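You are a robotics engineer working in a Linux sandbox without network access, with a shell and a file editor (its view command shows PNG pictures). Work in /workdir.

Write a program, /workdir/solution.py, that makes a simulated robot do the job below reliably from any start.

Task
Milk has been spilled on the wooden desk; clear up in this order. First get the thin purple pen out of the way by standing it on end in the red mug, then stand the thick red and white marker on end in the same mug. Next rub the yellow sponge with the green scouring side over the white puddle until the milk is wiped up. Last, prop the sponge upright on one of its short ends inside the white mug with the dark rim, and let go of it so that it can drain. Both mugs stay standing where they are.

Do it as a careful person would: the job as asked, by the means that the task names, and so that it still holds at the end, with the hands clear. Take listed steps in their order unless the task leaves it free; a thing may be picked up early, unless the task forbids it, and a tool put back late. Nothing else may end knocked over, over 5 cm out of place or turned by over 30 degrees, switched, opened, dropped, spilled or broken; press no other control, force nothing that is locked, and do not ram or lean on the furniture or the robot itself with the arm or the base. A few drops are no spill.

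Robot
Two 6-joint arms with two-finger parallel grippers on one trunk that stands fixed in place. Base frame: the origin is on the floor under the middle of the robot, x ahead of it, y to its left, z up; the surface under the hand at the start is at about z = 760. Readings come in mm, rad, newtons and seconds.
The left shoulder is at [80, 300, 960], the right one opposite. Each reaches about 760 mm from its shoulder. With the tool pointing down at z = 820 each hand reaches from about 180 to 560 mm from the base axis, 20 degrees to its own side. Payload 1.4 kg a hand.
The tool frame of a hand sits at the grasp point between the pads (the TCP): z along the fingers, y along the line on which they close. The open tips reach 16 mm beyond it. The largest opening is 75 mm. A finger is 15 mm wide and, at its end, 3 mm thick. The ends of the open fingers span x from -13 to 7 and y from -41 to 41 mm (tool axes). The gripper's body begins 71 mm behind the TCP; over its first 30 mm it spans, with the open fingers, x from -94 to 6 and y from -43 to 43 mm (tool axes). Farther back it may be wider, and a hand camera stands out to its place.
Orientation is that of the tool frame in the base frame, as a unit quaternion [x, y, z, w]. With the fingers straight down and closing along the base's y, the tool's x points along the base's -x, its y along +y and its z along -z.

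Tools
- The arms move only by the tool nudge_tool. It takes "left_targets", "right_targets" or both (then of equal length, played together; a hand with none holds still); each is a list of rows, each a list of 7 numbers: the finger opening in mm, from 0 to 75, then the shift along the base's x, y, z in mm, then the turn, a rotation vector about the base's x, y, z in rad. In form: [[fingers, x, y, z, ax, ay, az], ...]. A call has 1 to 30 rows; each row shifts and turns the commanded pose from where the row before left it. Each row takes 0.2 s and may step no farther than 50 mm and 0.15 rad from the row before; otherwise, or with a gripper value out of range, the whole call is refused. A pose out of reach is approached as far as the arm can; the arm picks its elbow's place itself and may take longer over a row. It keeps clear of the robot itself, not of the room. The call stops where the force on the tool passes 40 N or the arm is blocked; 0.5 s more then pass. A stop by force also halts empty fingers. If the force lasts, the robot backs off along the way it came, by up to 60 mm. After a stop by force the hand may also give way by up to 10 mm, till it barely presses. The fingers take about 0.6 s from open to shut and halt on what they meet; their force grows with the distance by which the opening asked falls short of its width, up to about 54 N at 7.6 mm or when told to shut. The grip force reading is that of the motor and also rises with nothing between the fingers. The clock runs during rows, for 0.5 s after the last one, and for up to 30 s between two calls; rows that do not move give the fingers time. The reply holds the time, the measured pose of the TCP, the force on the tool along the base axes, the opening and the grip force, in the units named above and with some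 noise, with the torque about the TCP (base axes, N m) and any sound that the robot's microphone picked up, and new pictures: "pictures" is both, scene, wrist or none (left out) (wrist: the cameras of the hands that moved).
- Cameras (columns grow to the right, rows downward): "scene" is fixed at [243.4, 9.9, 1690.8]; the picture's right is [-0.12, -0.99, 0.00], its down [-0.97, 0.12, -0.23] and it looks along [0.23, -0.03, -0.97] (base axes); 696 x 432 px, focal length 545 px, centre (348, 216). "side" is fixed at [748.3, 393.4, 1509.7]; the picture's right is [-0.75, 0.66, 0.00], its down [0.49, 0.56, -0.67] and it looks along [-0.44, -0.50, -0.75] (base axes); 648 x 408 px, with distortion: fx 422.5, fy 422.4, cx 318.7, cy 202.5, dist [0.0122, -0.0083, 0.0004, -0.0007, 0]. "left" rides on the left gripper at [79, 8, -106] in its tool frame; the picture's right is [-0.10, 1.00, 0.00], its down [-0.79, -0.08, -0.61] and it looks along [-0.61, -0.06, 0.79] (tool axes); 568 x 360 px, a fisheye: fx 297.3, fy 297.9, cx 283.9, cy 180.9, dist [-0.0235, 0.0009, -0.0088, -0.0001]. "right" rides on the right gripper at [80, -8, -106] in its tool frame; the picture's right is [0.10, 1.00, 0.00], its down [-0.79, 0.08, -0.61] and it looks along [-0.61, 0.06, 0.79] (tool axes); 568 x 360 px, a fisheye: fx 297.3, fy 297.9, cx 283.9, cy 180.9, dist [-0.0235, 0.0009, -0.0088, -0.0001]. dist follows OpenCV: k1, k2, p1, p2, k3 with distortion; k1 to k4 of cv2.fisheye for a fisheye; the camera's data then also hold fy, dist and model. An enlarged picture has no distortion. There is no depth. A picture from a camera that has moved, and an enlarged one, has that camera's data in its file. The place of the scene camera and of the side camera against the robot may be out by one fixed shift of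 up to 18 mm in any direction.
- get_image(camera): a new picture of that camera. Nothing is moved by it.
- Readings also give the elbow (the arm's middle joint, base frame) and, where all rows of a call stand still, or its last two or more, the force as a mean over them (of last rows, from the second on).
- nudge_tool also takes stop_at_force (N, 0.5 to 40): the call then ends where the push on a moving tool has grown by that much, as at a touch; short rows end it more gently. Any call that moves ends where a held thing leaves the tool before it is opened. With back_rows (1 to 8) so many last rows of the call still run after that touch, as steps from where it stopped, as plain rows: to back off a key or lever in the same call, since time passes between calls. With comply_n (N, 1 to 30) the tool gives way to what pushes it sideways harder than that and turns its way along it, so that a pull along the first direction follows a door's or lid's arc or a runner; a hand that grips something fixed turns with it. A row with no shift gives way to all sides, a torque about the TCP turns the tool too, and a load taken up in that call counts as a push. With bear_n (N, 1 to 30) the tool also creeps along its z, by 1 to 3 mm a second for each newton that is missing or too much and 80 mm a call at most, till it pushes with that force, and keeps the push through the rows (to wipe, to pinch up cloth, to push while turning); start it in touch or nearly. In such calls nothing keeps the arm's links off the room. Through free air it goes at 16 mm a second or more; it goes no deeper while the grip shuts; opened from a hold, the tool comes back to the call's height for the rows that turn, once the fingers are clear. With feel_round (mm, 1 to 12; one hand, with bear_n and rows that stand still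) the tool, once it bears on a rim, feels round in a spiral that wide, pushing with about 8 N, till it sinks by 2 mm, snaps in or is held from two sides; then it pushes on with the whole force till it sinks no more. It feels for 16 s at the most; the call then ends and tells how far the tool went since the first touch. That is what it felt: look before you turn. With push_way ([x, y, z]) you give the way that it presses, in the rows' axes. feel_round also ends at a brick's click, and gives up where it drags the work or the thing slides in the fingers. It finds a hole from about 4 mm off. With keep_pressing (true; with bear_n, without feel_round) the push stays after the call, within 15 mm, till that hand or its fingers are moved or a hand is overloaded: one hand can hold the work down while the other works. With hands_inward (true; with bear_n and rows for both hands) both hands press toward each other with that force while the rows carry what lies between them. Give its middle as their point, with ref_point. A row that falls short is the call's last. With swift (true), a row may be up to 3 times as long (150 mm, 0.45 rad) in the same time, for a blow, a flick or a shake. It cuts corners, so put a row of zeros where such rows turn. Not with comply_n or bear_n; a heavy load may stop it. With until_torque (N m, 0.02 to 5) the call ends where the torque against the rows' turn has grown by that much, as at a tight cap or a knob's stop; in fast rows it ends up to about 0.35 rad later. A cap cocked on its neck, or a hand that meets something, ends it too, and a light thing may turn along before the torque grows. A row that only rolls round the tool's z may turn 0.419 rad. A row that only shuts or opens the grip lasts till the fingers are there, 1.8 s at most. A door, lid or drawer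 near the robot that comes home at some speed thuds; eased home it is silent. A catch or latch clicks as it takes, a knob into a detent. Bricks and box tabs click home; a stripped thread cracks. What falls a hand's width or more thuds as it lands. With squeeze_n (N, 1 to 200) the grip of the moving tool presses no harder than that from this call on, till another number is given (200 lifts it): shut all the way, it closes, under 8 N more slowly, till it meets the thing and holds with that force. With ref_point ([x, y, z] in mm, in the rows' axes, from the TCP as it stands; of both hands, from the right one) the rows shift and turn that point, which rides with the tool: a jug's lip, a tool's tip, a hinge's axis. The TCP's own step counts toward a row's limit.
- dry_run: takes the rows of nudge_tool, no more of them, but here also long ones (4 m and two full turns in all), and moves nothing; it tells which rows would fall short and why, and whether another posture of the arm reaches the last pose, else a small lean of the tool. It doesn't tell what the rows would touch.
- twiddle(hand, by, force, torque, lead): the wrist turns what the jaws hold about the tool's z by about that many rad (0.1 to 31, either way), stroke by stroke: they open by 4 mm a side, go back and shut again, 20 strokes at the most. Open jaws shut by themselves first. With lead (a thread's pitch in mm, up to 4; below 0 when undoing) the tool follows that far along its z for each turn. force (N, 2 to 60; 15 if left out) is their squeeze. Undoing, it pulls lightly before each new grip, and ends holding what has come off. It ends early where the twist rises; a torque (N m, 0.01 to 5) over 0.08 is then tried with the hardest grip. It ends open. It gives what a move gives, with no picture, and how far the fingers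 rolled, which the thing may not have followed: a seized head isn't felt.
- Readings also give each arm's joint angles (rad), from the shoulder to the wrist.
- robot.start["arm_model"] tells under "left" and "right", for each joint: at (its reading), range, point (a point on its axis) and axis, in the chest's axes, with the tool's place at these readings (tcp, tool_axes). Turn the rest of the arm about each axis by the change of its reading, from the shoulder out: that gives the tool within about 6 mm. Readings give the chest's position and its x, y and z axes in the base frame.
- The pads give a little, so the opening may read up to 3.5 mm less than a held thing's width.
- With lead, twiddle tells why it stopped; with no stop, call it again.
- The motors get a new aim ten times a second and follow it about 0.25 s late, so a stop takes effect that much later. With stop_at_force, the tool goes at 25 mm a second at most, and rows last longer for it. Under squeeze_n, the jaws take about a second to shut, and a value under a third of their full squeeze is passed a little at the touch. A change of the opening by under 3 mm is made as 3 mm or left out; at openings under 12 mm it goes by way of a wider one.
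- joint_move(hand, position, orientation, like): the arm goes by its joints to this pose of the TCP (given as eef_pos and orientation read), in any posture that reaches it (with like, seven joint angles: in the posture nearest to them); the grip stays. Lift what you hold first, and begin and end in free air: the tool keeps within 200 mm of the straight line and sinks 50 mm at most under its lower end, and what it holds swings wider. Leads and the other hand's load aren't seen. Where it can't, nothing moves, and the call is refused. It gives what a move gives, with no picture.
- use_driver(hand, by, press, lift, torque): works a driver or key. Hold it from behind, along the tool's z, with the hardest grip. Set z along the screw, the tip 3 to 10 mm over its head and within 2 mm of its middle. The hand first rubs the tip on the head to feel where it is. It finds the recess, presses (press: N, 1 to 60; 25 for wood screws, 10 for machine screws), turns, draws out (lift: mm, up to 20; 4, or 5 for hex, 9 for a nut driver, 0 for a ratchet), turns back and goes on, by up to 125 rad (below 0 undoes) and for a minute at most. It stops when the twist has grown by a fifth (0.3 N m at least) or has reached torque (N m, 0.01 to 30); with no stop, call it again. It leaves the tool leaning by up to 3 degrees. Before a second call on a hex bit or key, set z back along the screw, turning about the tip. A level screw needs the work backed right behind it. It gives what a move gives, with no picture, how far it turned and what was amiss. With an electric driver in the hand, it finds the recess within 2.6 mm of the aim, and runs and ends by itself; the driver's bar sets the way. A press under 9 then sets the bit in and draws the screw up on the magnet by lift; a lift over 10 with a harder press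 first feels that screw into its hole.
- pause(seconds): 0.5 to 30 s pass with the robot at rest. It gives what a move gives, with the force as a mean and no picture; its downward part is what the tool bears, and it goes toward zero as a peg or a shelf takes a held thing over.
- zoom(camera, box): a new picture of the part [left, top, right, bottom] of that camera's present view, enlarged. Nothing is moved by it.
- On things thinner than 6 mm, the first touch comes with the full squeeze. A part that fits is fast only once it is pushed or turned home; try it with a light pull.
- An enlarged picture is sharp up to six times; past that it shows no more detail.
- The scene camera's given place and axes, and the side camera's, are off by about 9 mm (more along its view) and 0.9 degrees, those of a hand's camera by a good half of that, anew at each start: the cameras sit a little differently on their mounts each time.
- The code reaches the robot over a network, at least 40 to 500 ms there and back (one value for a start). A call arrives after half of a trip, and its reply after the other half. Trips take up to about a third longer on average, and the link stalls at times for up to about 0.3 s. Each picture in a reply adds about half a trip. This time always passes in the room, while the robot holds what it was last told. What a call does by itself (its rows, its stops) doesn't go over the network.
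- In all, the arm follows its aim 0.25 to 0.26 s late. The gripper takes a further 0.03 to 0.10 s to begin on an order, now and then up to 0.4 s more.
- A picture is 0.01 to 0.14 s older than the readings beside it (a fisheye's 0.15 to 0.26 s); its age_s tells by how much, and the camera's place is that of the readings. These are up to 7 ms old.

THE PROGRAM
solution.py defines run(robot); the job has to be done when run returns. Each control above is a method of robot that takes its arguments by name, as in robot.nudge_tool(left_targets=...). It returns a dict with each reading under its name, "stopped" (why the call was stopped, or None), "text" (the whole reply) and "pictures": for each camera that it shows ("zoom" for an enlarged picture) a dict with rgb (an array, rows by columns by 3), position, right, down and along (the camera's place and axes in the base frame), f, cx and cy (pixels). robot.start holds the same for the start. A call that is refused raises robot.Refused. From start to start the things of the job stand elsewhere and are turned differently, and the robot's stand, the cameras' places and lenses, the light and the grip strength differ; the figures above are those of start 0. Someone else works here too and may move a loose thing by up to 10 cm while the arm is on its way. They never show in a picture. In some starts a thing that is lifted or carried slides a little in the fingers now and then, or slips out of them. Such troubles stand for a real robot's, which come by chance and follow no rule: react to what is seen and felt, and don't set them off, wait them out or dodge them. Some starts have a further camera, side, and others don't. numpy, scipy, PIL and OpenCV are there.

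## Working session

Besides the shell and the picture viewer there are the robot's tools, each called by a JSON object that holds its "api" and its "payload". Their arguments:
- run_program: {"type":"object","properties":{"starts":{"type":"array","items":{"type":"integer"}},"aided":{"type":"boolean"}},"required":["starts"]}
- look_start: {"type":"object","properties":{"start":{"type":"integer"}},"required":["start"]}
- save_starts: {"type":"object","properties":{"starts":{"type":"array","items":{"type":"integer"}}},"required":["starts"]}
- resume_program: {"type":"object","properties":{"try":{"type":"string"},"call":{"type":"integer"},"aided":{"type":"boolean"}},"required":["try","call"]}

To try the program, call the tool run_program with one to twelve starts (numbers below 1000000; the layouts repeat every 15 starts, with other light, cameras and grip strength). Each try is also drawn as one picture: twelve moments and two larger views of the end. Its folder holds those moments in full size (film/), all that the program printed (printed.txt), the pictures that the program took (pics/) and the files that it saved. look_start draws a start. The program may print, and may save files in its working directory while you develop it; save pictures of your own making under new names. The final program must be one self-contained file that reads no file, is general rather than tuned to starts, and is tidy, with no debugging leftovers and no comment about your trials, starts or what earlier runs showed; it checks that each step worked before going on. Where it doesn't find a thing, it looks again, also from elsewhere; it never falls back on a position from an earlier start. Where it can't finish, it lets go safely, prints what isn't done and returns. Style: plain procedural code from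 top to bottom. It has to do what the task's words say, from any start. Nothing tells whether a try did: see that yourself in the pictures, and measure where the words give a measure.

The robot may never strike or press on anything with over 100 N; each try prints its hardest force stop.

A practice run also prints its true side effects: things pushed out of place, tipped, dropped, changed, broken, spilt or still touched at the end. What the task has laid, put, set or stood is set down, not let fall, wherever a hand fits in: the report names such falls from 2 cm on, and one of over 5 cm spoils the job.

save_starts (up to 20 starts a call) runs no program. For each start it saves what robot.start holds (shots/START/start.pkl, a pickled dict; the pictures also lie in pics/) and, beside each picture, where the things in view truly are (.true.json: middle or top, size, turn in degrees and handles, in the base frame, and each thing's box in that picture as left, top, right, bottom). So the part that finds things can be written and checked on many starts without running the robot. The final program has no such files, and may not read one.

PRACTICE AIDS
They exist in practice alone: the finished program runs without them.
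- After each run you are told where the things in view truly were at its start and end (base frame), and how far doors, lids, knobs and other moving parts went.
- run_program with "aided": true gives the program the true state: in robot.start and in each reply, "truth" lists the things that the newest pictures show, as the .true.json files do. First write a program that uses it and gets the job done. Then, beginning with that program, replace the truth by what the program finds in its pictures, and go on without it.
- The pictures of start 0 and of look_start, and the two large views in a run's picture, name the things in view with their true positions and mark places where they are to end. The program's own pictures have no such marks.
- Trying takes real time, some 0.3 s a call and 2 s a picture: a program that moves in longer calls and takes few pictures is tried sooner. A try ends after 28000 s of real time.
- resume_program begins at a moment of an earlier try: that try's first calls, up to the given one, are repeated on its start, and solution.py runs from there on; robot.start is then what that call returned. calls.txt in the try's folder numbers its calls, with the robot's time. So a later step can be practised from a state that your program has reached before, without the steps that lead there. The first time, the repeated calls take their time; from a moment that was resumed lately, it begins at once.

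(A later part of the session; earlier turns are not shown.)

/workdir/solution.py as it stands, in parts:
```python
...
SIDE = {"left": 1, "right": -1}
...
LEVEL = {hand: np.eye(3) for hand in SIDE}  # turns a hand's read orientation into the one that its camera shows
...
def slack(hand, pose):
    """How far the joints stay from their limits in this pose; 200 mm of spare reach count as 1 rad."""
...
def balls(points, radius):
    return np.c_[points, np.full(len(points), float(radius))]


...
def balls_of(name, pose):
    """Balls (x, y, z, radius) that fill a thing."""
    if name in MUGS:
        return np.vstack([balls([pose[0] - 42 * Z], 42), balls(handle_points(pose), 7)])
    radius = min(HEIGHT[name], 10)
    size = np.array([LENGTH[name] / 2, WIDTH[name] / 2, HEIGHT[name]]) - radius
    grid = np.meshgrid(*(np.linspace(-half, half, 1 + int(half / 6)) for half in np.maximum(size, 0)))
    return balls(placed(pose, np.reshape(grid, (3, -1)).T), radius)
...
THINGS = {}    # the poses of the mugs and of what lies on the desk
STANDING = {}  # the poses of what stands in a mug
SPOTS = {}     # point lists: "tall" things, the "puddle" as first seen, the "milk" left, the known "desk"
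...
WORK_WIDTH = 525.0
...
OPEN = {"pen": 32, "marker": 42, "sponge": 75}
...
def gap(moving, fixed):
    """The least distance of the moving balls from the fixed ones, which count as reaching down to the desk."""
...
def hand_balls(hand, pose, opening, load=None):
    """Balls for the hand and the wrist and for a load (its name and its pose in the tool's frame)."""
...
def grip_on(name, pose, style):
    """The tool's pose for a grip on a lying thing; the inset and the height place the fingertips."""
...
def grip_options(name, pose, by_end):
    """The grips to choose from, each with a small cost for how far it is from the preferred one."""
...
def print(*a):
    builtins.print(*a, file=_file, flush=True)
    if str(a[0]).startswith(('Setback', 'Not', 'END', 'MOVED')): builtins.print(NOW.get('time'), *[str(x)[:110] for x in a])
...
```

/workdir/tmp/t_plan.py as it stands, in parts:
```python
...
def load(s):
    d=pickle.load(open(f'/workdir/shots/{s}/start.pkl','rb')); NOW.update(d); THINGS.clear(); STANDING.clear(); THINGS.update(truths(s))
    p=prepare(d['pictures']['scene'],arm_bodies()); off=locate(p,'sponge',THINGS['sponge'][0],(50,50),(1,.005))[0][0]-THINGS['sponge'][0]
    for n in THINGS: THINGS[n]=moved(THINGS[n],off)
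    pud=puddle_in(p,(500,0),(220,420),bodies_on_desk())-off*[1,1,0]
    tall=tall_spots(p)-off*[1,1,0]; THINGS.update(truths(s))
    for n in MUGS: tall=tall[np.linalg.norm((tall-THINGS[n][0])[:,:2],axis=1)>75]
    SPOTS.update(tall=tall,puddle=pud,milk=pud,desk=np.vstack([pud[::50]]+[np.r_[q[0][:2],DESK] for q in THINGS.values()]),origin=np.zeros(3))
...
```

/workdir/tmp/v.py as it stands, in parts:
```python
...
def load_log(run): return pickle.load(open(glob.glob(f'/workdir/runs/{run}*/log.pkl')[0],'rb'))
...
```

View /workdir/tmp/m1.png

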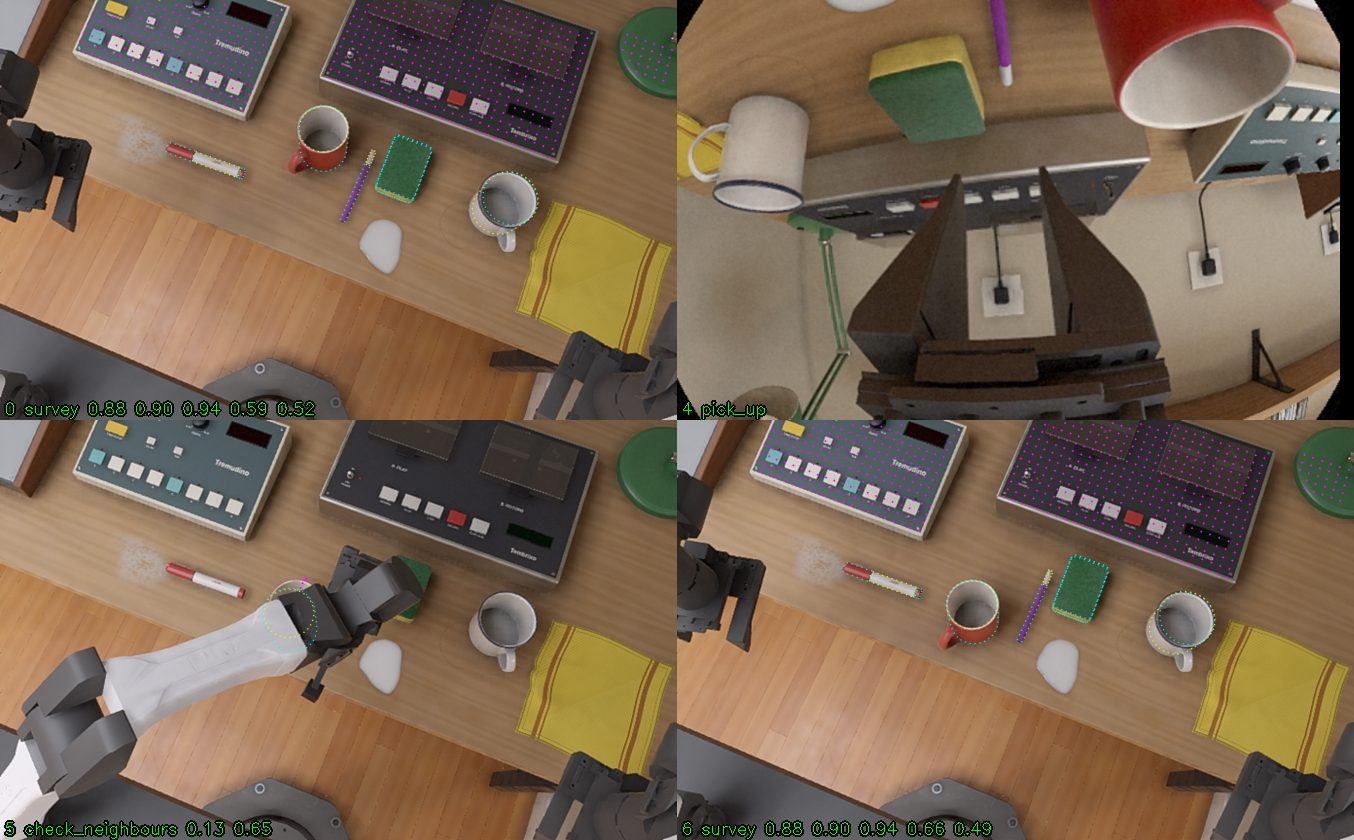

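View /workdir/tmp/m.png

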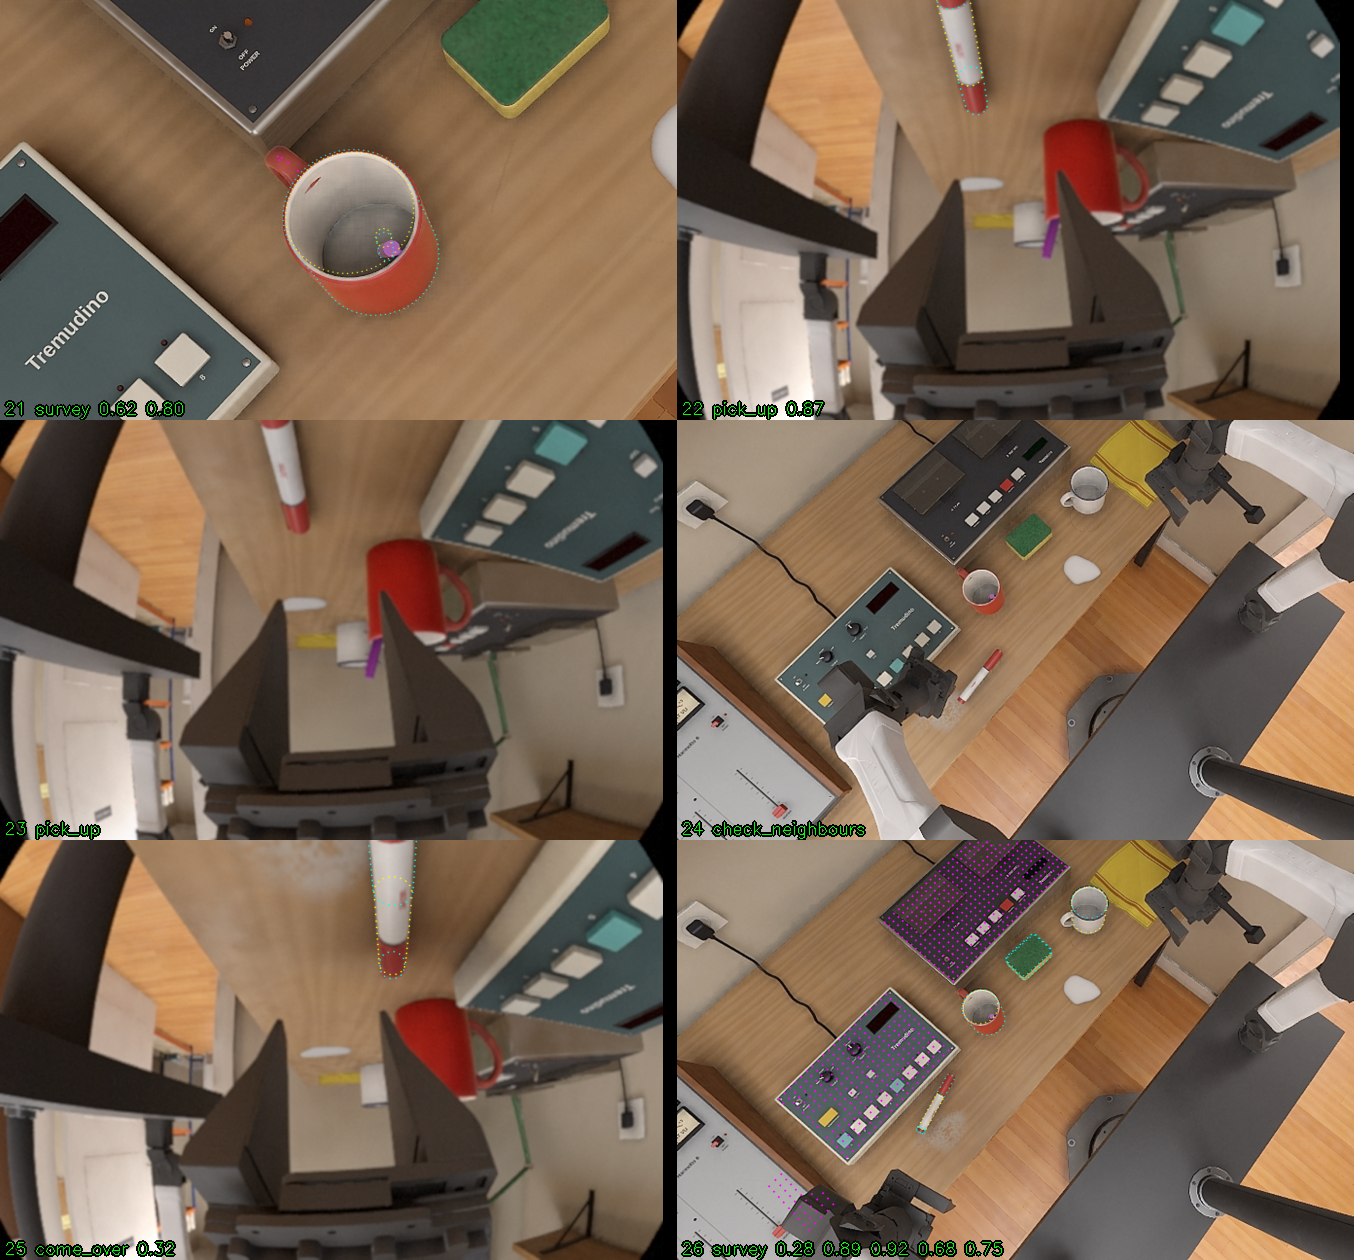

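```bash
cd /workdir/tmp; cat t_plan.py lib.py; cat mugs.py; ls ../runs | tr '\n' ' '
```

```text
from lib import *
import time
def load(s):
    d=pickle.load(open(f'/workdir/shots/{s}/start.pkl','rb')); NOW.update(d); THINGS.clear(); STANDING.clear(); THINGS.update(truths(s))
    p=prepare(d['pictures']['scene'],arm_bodies()); off=locate(p,'sponge',THINGS['sponge'][0],(50,50),(1,.005))[0][0]-THINGS['sponge'][0]
    for n in THINGS: THINGS[n]=moved(THINGS[n],off)
    pud=puddle_in(p,(500,0),(220,420),bodies_on_desk())-off*[1,1,0]
    tall=tall_spots(p)-off*[1,1,0]; THINGS.update(truths(s))
    for n in MUGS: tall=tall[np.linalg.norm((tall-THINGS[n][0])[:,:2],axis=1)>75]
    SPOTS.update(tall=tall,puddle=pud,milk=pud,desk=np.vstack([pud[::50]]+[np.r_[q[0][:2],DESK] for q in THINGS.values()]),origin=np.zeros(3))
def f(r): return f'{r[0]:.2f} {r[1][0]} {np.degrees(r[2][:3]).round().tolist()}'
def lk(hand,n,h,p):
    a=lookout_pose(hand,n,h,p); b=pose_at_mug(n,h,p,50); s=placed(invert(a),THINGS[HOME[n]][0])-HAND_CAMERA
    return f'{np.linalg.norm(a[0]-b[0]):.0f}/{np.degrees(np.linalg.norm(rotvec(a[1]@b[1].T))):.0f}/a{np.degrees(np.arctan2(-s[0],s[2])):.0f}/s{slack(hand,a):.2f}/z{placed(a,foot_of(n,h)[0])[2]-THINGS[HOME[n]][0][2]:.0f}'
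def g(hand,n,h):
    d,p=best_placing(hand,n,h)
    return p,f'side {d:.2f} {np.degrees(p[0]):.0f} sl {np.hypot(*p[1][:2]):.2f} {p[2][:2]} rel {release_height(hand,n,h,p)+HEIGHT[HOME[n]]-5:.0f} look {lk(hand,n,h,p)}'
if __name__=='__main__':
  for s in range(15):
    load(s); out=[]; t=time.time()
    for n in ('pen','marker'):
        r=best_grip(n,True); h=hold_for(n,THINGS[n],r[2]); p,txt=g(r[1],n,h); out.append(f'{n} {f(r)} {txt}')
        P=compose(pose_at_mug(n,h,p,-88),h); foot=P[0]-65*p[1]; a=unit(THINGS['red mug'][0]+31*unit(p[1]*[1,1,0]+1e-9)-foot)
        STANDING[n]=(foot+65*a,np.c_[a,X,Y]); del THINGS[n]
    r=best_grip('sponge',False); h=hold_for('sponge',THINGS['sponge'],r[2]); st=best_stroke(r[1],'sponge',h); out.append(f'\n      wipe {f(r)} stroke {st[0]:.2f} {np.degrees(st[1]):.0f}')
    del THINGS['sponge']; AIM[r[1]]=resting_pose('sponge',h,SPOTS['milk'].mean(0),st[1]); rest=compose(best_rest(r[1],'sponge',h),h); THINGS['sponge']=rest
    r=best_grip('sponge',True); out.append(f'rest {rest[0][:2]} {f(r)} '+g(r[1],'sponge',hold_for('sponge',THINGS['sponge'],r[2]))[1])
    print(s,' | '.join(out),round(time.time()-t,1),flush=True)
import glob,pickle,json,sys,os
_src=''.join(open(f).read() for f in sorted(glob.glob('/workdir/src/[a-y]_*.py')))
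exec(compile(_src,'solution','exec'))
np.set_printoptions(precision=1,suppress=True,linewidth=170)
def tool_of(r,h): return np.array(r[h+'_eef_pos'],float),Rotation.from_quat(r[h+'_orientation']).as_matrix()
def draw(pic,items,k=1,gamma=.75):
    im=cv2.resize(pic['rgb'][:,:,::-1],None,fx=k,fy=k,interpolation=cv2.INTER_CUBIC); im=(255*(im/255.)**gamma).astype(np.uint8)
    for name,pose in items:
        for tint,c in (PARTS[name] if isinstance(name,str) else name):
            uv=project(pic,outline(pic,placed(pose,c),5)[0])
            for q in uv: cv2.circle(im,tuple(np.round(((q+.5)*k-.5)*8).astype(int).tolist()),6,(0,255,255) if tint in('pale','light') else (255,255,0),-1,cv2.LINE_AA,3)
    return im
def sheet(ims,cols,out='/workdir/tmp/m.png',H=None):
    H=H or max(i.shape[0] for i in ims)
    ims=[i if i.shape[0]==H else cv2.resize(i,None,fx=H/i.shape[0],fy=H/i.shape[0],interpolation=cv2.INTER_AREA)[:H] for i in ims]
    W=max(i.shape[1] for i in ims); ims=[np.pad(i,((0,H-i.shape[0]),(0,W-i.shape[1]),(0,0))) for i in ims]
    while len(ims)%cols: ims.append(np.zeros_like(ims[0]))
    cv2.imwrite(out,np.vstack([np.hstack(ims[i:i+cols]) for i in range(0,len(ims),cols)]))
def label(im,t):
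    im=im.copy(); cv2.putText(im,t,(4,im.shape[0]-6),0,.55,(0,0,0),3); cv2.putText(im,t,(4,im.shape[0]-6),0,.55,(0,255,0),1); return im
NAMES={'pen':'pen','marker':'marker pen','sponge':'sponge','red mug':'mug','white mug':'enamel mug'}
def truths(s):
    seen={}
    for c in ('scene','left','right','side'):
        try: t=json.load(open(f'/workdir/shots/{s}/pics/000_{c}.true.json'))
        except Exception: continue
        for th in t['things']: seen.setdefault(th['name'],th)
    return {n:true_pose(n,seen[m]) for n,m in NAMES.items() if m in seen}
def true_pose(n,th):
    c=np.array(th['centre'],float)
    if n=='sponge':
        k=np.array(th['corners'],float); a,b=k[0]-k[1]+k[3]-k[2],k[1]-k[2]+k[0]-k[3]
        yaw=bearing(a if np.linalg.norm(a)>np.linalg.norm(b) else b)
    else: yaw=np.radians(th['yaw'])
    if 'mug' in n:
        if 'handles' in th: yaw=bearing(np.array(th['handles'][0])-c)
        c=c-(th['size'][0]-th['size'][1])/2*heading(yaw)
    c[2]=DESK+HEIGHT[n]
    return c,rot(yaw*Z)
import sys,re,glob
for f in sorted(glob.glob(f'/workdir/runs/{sys.argv[1]}*/log.txt')):
    last={};cur='';plan=''
    for l in open(f):
        if re.match(r'\d+ t=',l): cur=' '.join(l.split()[:4])+' '+re.sub(' +',' ',re.search(r'lag \[.*?\]',l)[0])
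        if l.startswith('PLAN'): plan=l[5:8]
        if 'truth' in l:
            T={k:(c,t) for k,c,t in eval(l.split('truth')[1])}
            for k in ('mug','enamel mug'):
                if k in T and k in last and (max(abs(a-b) for a,b in zip(T[k][0],last[k][0]))>1.5 or (T[k][1] or 0)>1): print(f.split('/')[-2],plan,cur,k,last[k],T[k])
            last.update(T)
002_start0 003_start0 004_start0 004_start3 005_start0 005_start1 006_start0 007_start0 008_start0 009_start0 010_start0 011_start2 011_start3 011_start4 011_start9 012_start10 012_start11 012_start12 012_start13 012_start14 012_start15 012_start16 012_start5 012_start6 012_start7 012_start8 012_start9 013_start13 014_start17 014_start18 014_start19 014_start20 014_start21 014_start22 014_start23 014_start24 014_start25 014_start26 014_start29 014_start31 015_start31 016_start31 017_start27 017_start28 017_start30 017_start32 017_start33 017_start34 017_start35 017_start36 017_start37 017_start38 017_start39 017_start46 
```

```bash
cd /workdir/tmp; cat > t17.py <<'E'
from v import *
import solution as S
def setup(run,i):
    L,M=load_log(run); e=L[i]
    THINGS.clear(); THINGS.update(e['things']); STANDING.clear(); STANDING.update(e['standing']); SPOTS.clear(); SPOTS.update(e['spots']); LEVEL.update(e['level'])
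    return L
if __name__=='__main__':
  for run,i,name in (('017_start28',3,'pen'),('017_start46',29,'marker')):
    L=setup(run,i)
    if name=='pen': THINGS['red mug']=[e for e in L if 'handle' in e][-1]['handle']
    print({k:v[0] for k,v in THINGS.items()})
    for by_end in (True,False):
      for style,cost in grip_options(name,THINGS[name],by_end):
        for hand in SIDE:
            pose=grip_on(name,THINGS[name],style); b=hand_balls(hand,pose,OPEN[name])
            if slack(hand,pose)<0: continue
            print(name,by_end,hand,np.degrees(style[:2]).round(),'slack %.2f'%slack(hand,pose),{n:round(gap(b,balls_of(n,p))) for n,p in {**THINGS,**STANDING}.items() if n!=name},'tall',round(gap(b,balls(SPOTS['tall'],12))),'width',round(WORK_WIDTH - (np.abs(b[:, 1]) + b[:, 3]).max()))
E
python t17.py
```

```text
{'pen': array([560.4, -12.9, 764.4]), 'marker': array([505.4, 238.4, 769.1]), 'sponge': array([610.6, -72.4, 775.7]), 'red mug': array([500.5,  70. , 856.8]), 'white mug': array([ 604.7, -236.4,  840.5])}
pen True left [-2. 26.] slack 0.18 {'marker': 60, 'sponge': 36, 'red mug': -5, 'white mug': 60} tall 60 width 468
pen True right [-2. 26.] slack 0.23 {'marker': 60, 'sponge': 36, 'red mug': -5, 'white mug': 60} tall 60 width 452
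pen True left [-2. 34.] slack 0.34 {'marker': 60, 'sponge': 41, 'red mug': -5, 'white mug': 60} tall 60 width 464
pen True right [-2. 34.] slack 0.39 {'marker': 60, 'sponge': 41, 'red mug': -5, 'white mug': 60} tall 60 width 447
pen True left [-2. 40.] slack 0.44 {'marker': 60, 'sponge': 43, 'red mug': -4, 'white mug': 60} tall 60 width 459
pen True right [-2. 40.] slack 0.48 {'marker': 60, 'sponge': 43, 'red mug': -4, 'white mug': 60} tall 60 width 444
pen False left [-2. 29.] slack 0.07 {'marker': 60, 'sponge': 7, 'red mug': -4, 'white mug': 60} tall 60 width 467
pen False right [-2. 29.] slack 0.12 {'marker': 60, 'sponge': 7, 'red mug': -4, 'white mug': 60} tall 60 width 450
pen False left [-2. 40.] slack 0.27 {'marker': 60, 'sponge': 8, 'red mug': -4, 'white mug': 60} tall 60 width 462
pen False right [-2. 40.] slack 0.32 {'marker': 60, 'sponge': 8, 'red mug': -4, 'white mug': 60} tall 60 width 444
{'marker': array([518.7, 227.5, 769. ]), 'sponge': array([ 594.2, -162.2,  775.5]), 'red mug': array([565.5,  12.2, 855.9]), 'white mug': array([ 556.5, -339.7,  840.6])}
marker True left [285.  26.] slack 0.54 {'sponge': 60, 'red mug': 60, 'white mug': 60, 'pen': 60} tall -6 width 101
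marker True left [285.  34.] slack 0.57 {'sponge': 60, 'red mug': 60, 'white mug': 60, 'pen': 60} tall -4 width 89
marker True left [285.  40.] slack 0.59 {'sponge': 60, 'red mug': 60, 'white mug': 60, 'pen': 60} tall -2 width 84
marker False left [105.   0.] slack 0.16 {'sponge': 60, 'red mug': 60, 'white mug': 60, 'pen': 60} tall -10 width 198
marker False left [105.  14.] slack 0.06 {'sponge': 60, 'red mug': 46, 'white mug': 60, 'pen': 60} tall -10 width 219
marker False left [285.   0.] slack 0.29 {'sponge': 60, 'red mug': 60, 'white mug': 60, 'pen': 60} tall -11 width 190
marker False left [285.  14.] slack 0.41 {'sponge': 60, 'red mug': 60, 'white mug': 60, 'pen': 60} tall -12 width 160
marker False left [285.  29.] slack 0.52 {'sponge': 60, 'red mug': 60, 'white mug': 60, 'pen': 60} tall -10 width 139
marker False left [285.  40.] slack 0.58 {'sponge': 60, 'red mug': 60, 'white mug': 60, 'pen': 60} tall -12 width 128
```

```bash
cd /workdir/tmp; cat > moves.py <<'E'
import sys,re,glob,numpy as np
for f in sorted(glob.glob('/workdir/runs/01[1247]*/log.txt')+glob.glob('/workdir/runs/0[2-9]*/log.txt')):
    last={};cur='';plan='';held=False
    for l in open(f):
        if re.match(r'\d+ t=',l): cur=' '.join(l.split()[:4]); 
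        if l.startswith('PLAN'): plan=l.split()[1]
        if 'truth' in l:
            T={k:(c,t) for k,c,t in eval(l.split('truth')[1])}
            for k in T:
                if k in last:
                    d=np.subtract(T[k][0],last[k][0]); mine=k.startswith(plan) and not re.search('pick_up/(travel|come_over)',cur)
                    if np.hypot(*d[:2])>12 and abs(d[2])<3 and not mine and T[k][0][2]<809: print(f.split('/')[-2],plan,cur,k,last[k][0],d,round(np.hypot(*d[:2])))
            last.update(T)
E
python moves.py | cut -c1-170; python - <<'E'
import json,glob
seen={}
for f in glob.glob('/workdir/shots/*/pics/000_*.true.json'):
    for t in json.load(open(f))['things']:
        if 'button' not in t['name']: seen.setdefault(t['name'],(f.split('/')[3],t.get('centre'),t.get('size'),t.get('yaw')))
for k,v in seen.items(): print(k,v)
E
```

```text
014_start19 marker 99 t=143.7 r pick_up/come_over/steer/glide marker pen [464.0, -23.0, 769.0] [12. 53.  1.] 54
014_start24 pen 48 t=74.3 r pick_up/travel enamel mug [542.0, -180.0, 800.0] [-84. -44.   0.] 95
017_start28 pen 8 t=10.5 l pick_up/travel mug [561.0, 81.0, 807.0] [-96.   4.   0.] 96
017_start32 marker 56 t=64.1 l pick_up/come_over/steer marker pen [442.0, 145.0, 769.0] [-11. -54.  -1.] 55
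017_start35 pen 8 t=10.4 l pick_up/travel mug [514.0, 128.0, 807.0] [ 31. -41.   0.] 51
017_start46 marker 56 t=70.9 l pick_up/come_over/steer marker pen [421.0, 157.0, 769.0] [48. 49.  1.] 69
017_start46 marker 56 t=70.9 l pick_up/come_over/steer marker pen [469.0, 206.0, 770.0] [15. 23. -2.] 27
pen ('3', [476.0, 31.0, 765.0], [130.0, 9.0, 11.0], 16.0)
mug ('3', [548.0, 120.0, 807.0], [116.0, 78.0, 95.0], 0.0)
marker pen ('3', [408.0, 232.0, 769.0], [135.0, 20.0, 18.0], 35.0)
sponge ('3', [540.0, -60.0, 776.0], None, None)
enamel mug ('3', [498.0, -202.0, 800.0], [118.0, 86.0, 80.0], 120.0)
dust cloth ('3', [487.0, -396.0, 761.0], None, None)
drum machine ('3', [625.0, 370.0, 790.0], [320.0, 200.0, 60.0], -90.0)
```

```bash
cd /workdir/tmp; python p.py 017_start27 66 84 | cut -c1-170; echo; python p.py 017_start30 112 128 | cut -c1-220; echo; python p.py 017_start36 120 140 | cut -c1-170
```

```text
69 t=92.2 l come/steer n=10 [528.5 137.8 1032.4] lag [0.4 2.4 5.9] Fz 1.5 o 19.0 22.6 
     TRUE marker pen [527, 120, 976] 98
 [30] held marker q=0.25 [-36.1 0. 39.7] foot [-87.8 -0. 83.2] pitch 49.9
 [30] q=0.70 there [528.9 122.9 857.7] level [1.8 2.3]
71 t=94.3 l come/steer n=4 [523. 135.2 982.9] lag [2.3 1.4 -3.6] Fz -0.1 o 19.0 22.8 
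     TRUE marker pen [521, 118, 926] 98
 [31] held marker q=0.49 [-40. -0.7 26.6] foot [-98.6 -0.9 60.1] pitch 60.2
 [30] q=0.70 unseen [528.9 122.9 857.7] level [1.8 2.3]
73 t=97.1 l come/steer n=7 [521.8 129.6 989.5] lag [0.4 -1.6 3.1] Fz 1.6 o 19.0 21.9 
     TRUE marker pen [520, 100, 937] 109
 [32] held marker q=0.24 [-40. -0.7 26.6] foot [-98.6 -0.9 60.1] pitch 60.2
 [32] q=0.73 there [529.4 123.8 858. ] level [1.8 2.3]
75 t=98.7 l stand_in_mug/sink/glide n=2 [521. 131. 980.1] lag [-0.2 -1.9 5. ] Fz 0.9 o 19.0 22.0 
     TRUE marker pen [519, 101, 927] 109
76 t=99.8 l stand_in_mug/sink/glide n=2 [521. 134.9 972.7] lag [0. 0.3 9. ] Fz 3.1 o 19.0 22.1 
     TRUE marker pen [519, 104, 920] 109
77 t=101.0 l stand_in_mug/sink/glide n=2 [521.3 134.7 970.9] lag [0.6 -1.6 18.5] Fz 4.1 o 19.0 22.4 
     TRUE pen [516, 110, 828] 115 mug [548, 119, 808] 2 marker pen [520, 103, 920] 111
78 t=102.3 l stand_in_mug/sink/glide n=3 [521.3 135. 972. ] lag [0.6 -1.3 5.1] Fz 0.6 o 19.0 22.4 
     TRUE pen [515, 112, 827] 114 mug [548, 120, 807]  marker pen [519, 104, 920] 111
 [33] held marker q=0.29 [-40. -0.7 26.6] foot [-98.6 -0.9 60.1] pitch 60.2
 [33] q=0.73 there [530.1 122.9 858.7] level [1.8 2.3]
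Setback: the marker has not gone into the red mug
80 t=103.9 l recover/glide n=2 [521.7 134.9 982.7] lag [1. -1.4 -8.5] Fz -3.0 o 19.0 21.5 
     TRUE marker pen [518, 105, 930] 110
81 t=109.8 l recover/lay_down/travel n=23 [360.5 105.9 862.5] lag [0.5 -0.5 2.9] Fz 1.0 o 19.0 22.0 
     TRUE marker pen [404, 75, 840] 17
 [34] held marker q=0.29 [-40. -0.7 26.6] foot [-98.6 -0.9 60.1] pitch 60.2
83 t=112.3 l recover/lay_down/steer n=5 [366. 101.9 788.2] lag [6.5 -5.1 8.5] Fz 3.7 o 19.0 21.8 
     TRUE marker pen [413, 69, 776] 7
84 t=113.4 l recover/lay_down/touch_down/glide n=2 [366.9 101.9 782.1] lag [7.4 -5.1 8.4] Fz 3.1 o 19.0 21.9 
     TRUE marker pen [414, 69, 773] 6

112 t=130.5 r wipe/touch_down/glide n=2 [460.2 -72.4 784.5] lag [-0.4 -0.2 5.2] Fz 1.4 o 42.5 7.2 
     TRUE sponge [466, -71, 781] 
113 t=131.6 r wipe/touch_down/glide n=2 [461.4 -71.5 779.7] lag [0.8 0.7 6.4] Fz 4.1 o 42.5 7.8 
     TRUE sponge [467, -71, 777] 
114 t=132.6 r wipe/touch_down/glide n=2 [462.7 -71.3 777.6] lag [2.1 0.9 10.3] Fz 4.6 o 42.7 7.1 
     TRUE sponge [468, -70, 777] 
115 t=133.6 r wipe/touch_down/glide n=2 [464.1 -70.4 775.3] lag [3.5 1.8 14. ] Fz 5.4 o 42.7 8.1 
     TRUE sponge [469, -70, 776] 
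116 t=134.7 r wipe/touch_down/glide n=2 [464.2 -70.5 775.3] lag [3.6 1.7 13.4] Fz 6.4 o 42.7 8.2 
117 t=137.1 r wipe n=9 [468.4 -76. 774.7] lag [1.6 11.4 12.8] Fz 4.4 o 42.7 8.0 
     TRUE sponge [471, -72, 776] 
118 t=139.6 r wipe n=9 [475. -50.3 776.1] lag [21.8 -0.5 14.2] Fz 1.2 o 42.7 7.8 
     TRUE sponge [483, -51, 776] 
119 t=142.0 r wipe n=9 [476.3 -95.9 774.6] lag [2.6 10.3 12.7] Fz 5.3 o 42.7 7.6 
     TRUE sponge [479, -92, 776] 
120 t=144.5 r wipe n=9 [468.3 -32.4 776.8] lag [21. 1.4 14.9] Fz -0.7 o 42.7 7.9 
     TRUE sponge [476, -33, 776] 
121 t=146.9 r wipe n=9 [477. -102.6 774.6] lag [0.9 10.2 12.7] Fz 4.7 o 42.7 7.7 
     TRUE sponge [480, -99, 776] 
122 t=148.3 r wipe n=9 [501.7 -88.6 776.9] lag [54.4 -54.8 15. ] Fz 1.6 o 42.7 7.0 stopped in row 4 (right hand): the force on the tool passed its limit at 40 N (the readings are from after 
     TRUE sponge [507, -88, 776] 
Setback: the right hand was stopped: stopped in row 4 (right hand): the force on the tool passed its limit at 40 N (the readings are from after the stop)
123 t=150.2 r recover/glide n=6 [500.8 -90.8 893.5] lag [-0.9 -2.2 -14. ] Fz -1.4 o 42.5 7.2 
     TRUE sponge [506, -89, 889] 
124 t=152.6 r recover/lay_down/travel n=7 [445.7 39.5 868.4] lag [-2.7 0.6 0.5] Fz 0.4 o 42.5 7.0 
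     TRUE sponge [451, 42, 862] 
 [49] held sponge q=0.73 [-2.6 0.2 17.1] foot [-39.4 -0.4 46.4] pitch 51.4
126 t=155.0 r recover/lay_down/steer n=5 [449.8 41. 795.2] lag [-0.3 3. 4.7] Fz 1.4 o 42.5 6.8 
     TRUE sponge [455, 44, 789] 
127 t=156.0 r recover/lay_down/touch_down/glide n=2 [449.9 41.3 790.3] lag [-0.2 3.3 5.8] Fz 2.2 o 42.5 7.2 
     TRUE sponge [455, 44, 784] 
128 t=157.1 r recover/lay_down/touch_down/glide n=2 [450.2 41.8 783.6] lag [0.1 3.8 5.1] Fz 1.4 o 42.5 7.4 
     TRUE sponge [455, 44, 778] 

120 t=155.8 r wipe n=1 [415.7 -124.6 778.5] lag [-5.2 10.6 13. ] Fz 1.1 o 42.3 8.0 stopped in row 1 (right hand): the held thing left the tool 
     TRUE sponge [418, -122, 776] 
121 t=157.3 r wipe n=1 [416. -124.4 778.6] lag [-4.9 10.8 13.1] Fz 0.8 o 42.3 7.6 stopped in row 1 (right hand): the held thing left the tool 
     TRUE sponge [419, -122, 776] 
122 t=158.9 r wipe n=1 [416.1 -124.7 778.6] lag [-4.8 10.5 13.1] Fz 1.1 o 42.3 7.6 stopped in row 1 (right hand): the held thing left the tool 
123 t=160.5 r wipe n=1 [416.3 -125.1 778.4] lag [-4.6 10.1 12.9] Fz 0.7 o 42.3 8.4 stopped in row 1 (right hand): the held thing left the tool 
124 t=162.1 r wipe n=1 [416.2 -124.9 778.4] lag [-4.7 10.3 12.9] Fz 1.8 o 42.3 7.8 stopped in row 1 (right hand): the held thing left the tool 
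125 t=163.6 r wipe n=1 [417.9 -125. 777.9] lag [-3. 10.2 12.4] Fz 1.4 o 42.3 8.3 stopped in row 1 (right hand): the held thing left the tool 
     TRUE sponge [421, -122, 776] 
126 t=165.2 r wipe n=1 [417.7 -125. 778.1] lag [-3.2 10.2 12.6] Fz 0.9 o 42.3 7.9 stopped in row 1 (right hand): the held thing left the tool 
     TRUE sponge [420, -122, 776] 
127 t=166.9 r wipe n=1 [417.9 -124.9 778. ] lag [-3. 10.3 12.5] Fz 1.2 o 42.3 7.8 stopped in row 1 (right hand): the held thing left the tool 
     TRUE sponge [421, -122, 776] 
128 t=168.5 r wipe n=1 [417.9 -124.8 778.1] lag [-3. 10.4 12.6] Fz 1.5 o 42.3 7.5 stopped in row 1 (right hand): the held thing left the tool 
Setback: the right hand was stopped: stopped in row 1 (right hand): the held thing left the tool
129 t=170.1 r recover/glide n=6 [415.8 -126. 828.9] lag [-2.1 -1.2 -78.7] Fz 0.0 o 42.0 7.4 stopped in row 3 (right hand): the held thing left the tool 
     TRUE sponge [419, -124, 824] 
130 t=171.7 r recover/glide n=4 [416. -127.1 903.1] lag [-1.9 -2.3 -4.5] Fz -2.6 o 42.0 7.2 
     TRUE sponge [419, -124, 897] 
131 t=174.2 r recover/lay_down/travel n=7 [392.1 16. 868.9] lag [-1.1 -2.1 2.1] Fz -0.1 o 42.0 7.4 
     TRUE sponge [395, 18, 862] 
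 [49] held sponge q=0.60 [-1.5 0.1 14. ] foot [-43.1 -0.6 35.8] pitch 62.4
133 t=176.6 r recover/lay_down/steer n=5 [395. 21.2 794.7] lag [1.4 1.2 5.9] Fz 1.0 o 42.0 7.4 
     TRUE sponge [400, 21, 788] 
134 t=177.8 r recover/lay_down/touch_down/glide n=2 [395.2 21.3 788.8] lag [1.6 1.3 6. ] Fz 1.6 o 42.0 7.4 
     TRUE sponge [400, 21, 783] 
135 t=178.9 r recover/lay_down/touch_down/glide n=2 [395.6 21.8 783.2] lag [2. 1.8 6.4] Fz 1.8 o 42.0 7.2 
     TRUE sponge [401, 21, 777] 
136 t=180.0 r recover/lay_down/touch_down/glide n=2 [396.1 22.8 780.7] lag [2.5 2.8 9.9] Fz 3.5 o 42.3 8.1 
     TRUE sponge [401, 22, 777] 
137 t=181.1 r recover/lay_down/touch_down/glide n=2 [396.9 22.8 778.7] lag [3.3 2.8 13.9] Fz 5.2 o 42.3 7.7 
     TRUE sponge [401, 22, 776] 
138 t=182.2 r recover/lay_down/touch_down/glide n=2 [396.5 23. 778.9] lag [2.9 3. 8.6] Fz 3.2 o 42.3 7.9 
139 t=183.3 r recover/lay_down/let_go/set_fingers n=1 [396.6 23. 778.8] lag [3. 3. 8.5] Fz 2.1 o 75.1 0.0 
     TRUE sponge [401, 23, 776] 
140 t=185.3 r recover/lay_down/let_go/glide n=6 [362.8 13.5 839.1] lag [0.6 1.8 -3.2] Fz -1.8 o 75.1 0.0 
 hangs False
```

```bash
cd /workdir/tmp; python p.py 017_start27 58 69 | cut -c1-170; python v.py 017_start27 4 340 '26:34' c; cp m.png m1.png; python p.py 017_start30 98 111 | cut -c1-170; python v.py 017_start30 3 300 '44:50'
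```

```text
58 t=74.8 l pick_up/steer n=3 [367.9 309.9 776. ] lag [0.1 -1.2 3.3] Fz 4.2 o 43.0 0.0 
59 t=76.0 l pick_up/touch_down/glide n=2 [368.9 309.1 773.8] lag [1.1 -2. 7.1] Fz 11.4 o 43.0 0.0 
60 t=77.1 l pick_up/touch_down/glide n=2 [369. 310.1 773.1] lag [1.2 -1. 12.4] Fz 22.4 o 43.0 0.6 
61 t=78.3 l pick_up/touch_down/glide n=2 [368.8 310. 773.4] lag [1. -1.1 5.6] Fz 7.6 o 43.0 0.0 
62 t=80.6 l pick_up/set_fingers n=1 [367.3 306.3 773.1] lag [-0.5 -4.8 5.3] Fz 6.0 o 19.2 20.8 
     TRUE marker pen [417, 278, 769] 1
63 t=82.3 l pick_up/rise/glide n=5 [366.1 310.1 865.9] lag [-1.7 -1. -4.1] Fz -4.6 o 19.2 20.9 
     TRUE marker pen [415, 282, 856] 5
 [26] held marker q=0.24 [-36.1 0. 39.7] foot [-87.8 -0. 83.2] pitch 49.9
SIDE marker 0.61 (96, [0.0, 0.0, 1.0], array([-9.5, 16.5, 0. ]), 'release', np.float64(3.0))
65 t=87.9 l come/travel n=18 [512.7 219.1 1027.6] lag [-0.7 1.1 1.2] Fz -2.2 o 19.0 21.9 
     TRUE marker pen [514, 225, 969] 78
 [27] held marker q=0.24 [-36.1 0. 39.7] foot [-87.8 -0. 83.2] pitch 49.9
 [27] q=0.82 there [533.3 122.8 857.5] level [1.8 2.3]
     TRUE marker pen [514, 224, 969] 78
 [28] held marker q=0.24 [-36.1 0. 39.7] foot [-87.8 -0. 83.2] pitch 49.9
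SIDE marker 0.65 (96, [0.0, 0.0, 1.0], array([-9.5, 16.5, 0. ]), 'release', np.float64(3.0))
69 t=92.2 l come/steer n=10 [528.5 137.8 1032.4] lag [0.4 2.4 5.9] Fz 1.5 o 19.0 22.6 
     TRUE marker pen [527, 120, 976] 98
 [30] held marker q=0.25 [-36.1 0. 39.7] foot [-87.8 -0. 83.2] pitch 49.9
 [30] q=0.70 there [528.9 122.9 857.7] level [1.8 2.3]
99 t=116.5 r pick_up/straddle_sponge/come_over/steer n=6 [600.7 -90.1 819.9] lag [3.9 2.5 10.2] Fz 2.4 o 74.9 0.0 
 [43] q=0.98 there [606.9 -91.8 771.1] level [2.2 0.5]
101 t=118.2 r pick_up/straddle_sponge/steer n=3 [596.5 -91.5 794.7] lag [1.1 1.3 8.3] Fz 2.2 o 74.9 0.1 
 [44] q=0.96 there [606.9 -91.3 771.1] level [2.2 0.5]
103 t=119.7 r pick_up/straddle_sponge/steer n=3 [596.7 -91.7 777.5] lag [-1.6 -0.7 6.2] Fz 1.3 o 74.9 0.0 
 [45] q=0.87 there [608.8 -90.1 771.2] level [2.2 0.5]
105 t=122.6 r pick_up/set_fingers n=1 [599.4 -91.2 778.5] lag [1.1 -0.2 7.2] Fz 2.0 o 42.7 7.8 
     TRUE sponge [604, -91, 777] 
106 t=124.2 r pick_up/rise/glide n=5 [595.5 -92.1 859.5] lag [-2.8 -1.1 -10.5] Fz -4.7 o 42.5 7.2 
     TRUE sponge [601, -93, 854] 
     TRUE sponge [600, -93, 854] 
 [46] held sponge q=0.67 [-0.3 0.1 15.7] foot [-36.7 -2.6 45.3] pitch 50.8
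108 t=126.9 r wipe/travel n=8 [464.1 -73.9 873.8] lag [1. -1.2 5.6] Fz 1.7 o 42.5 6.9 
     TRUE sponge [469, -72, 870] 
 [47] held sponge q=0.72 [-1.8 0.2 16.4] foot [-38.6 -1.5 45.6] pitch 51.5
111 t=129.5 r wipe/steer n=6 [461.2 -72.2 790. ] lag [0.6 0. 4.7] Fz 1.3 o 42.5 7.0 
     TRUE sponge [467, -71, 786] 
```

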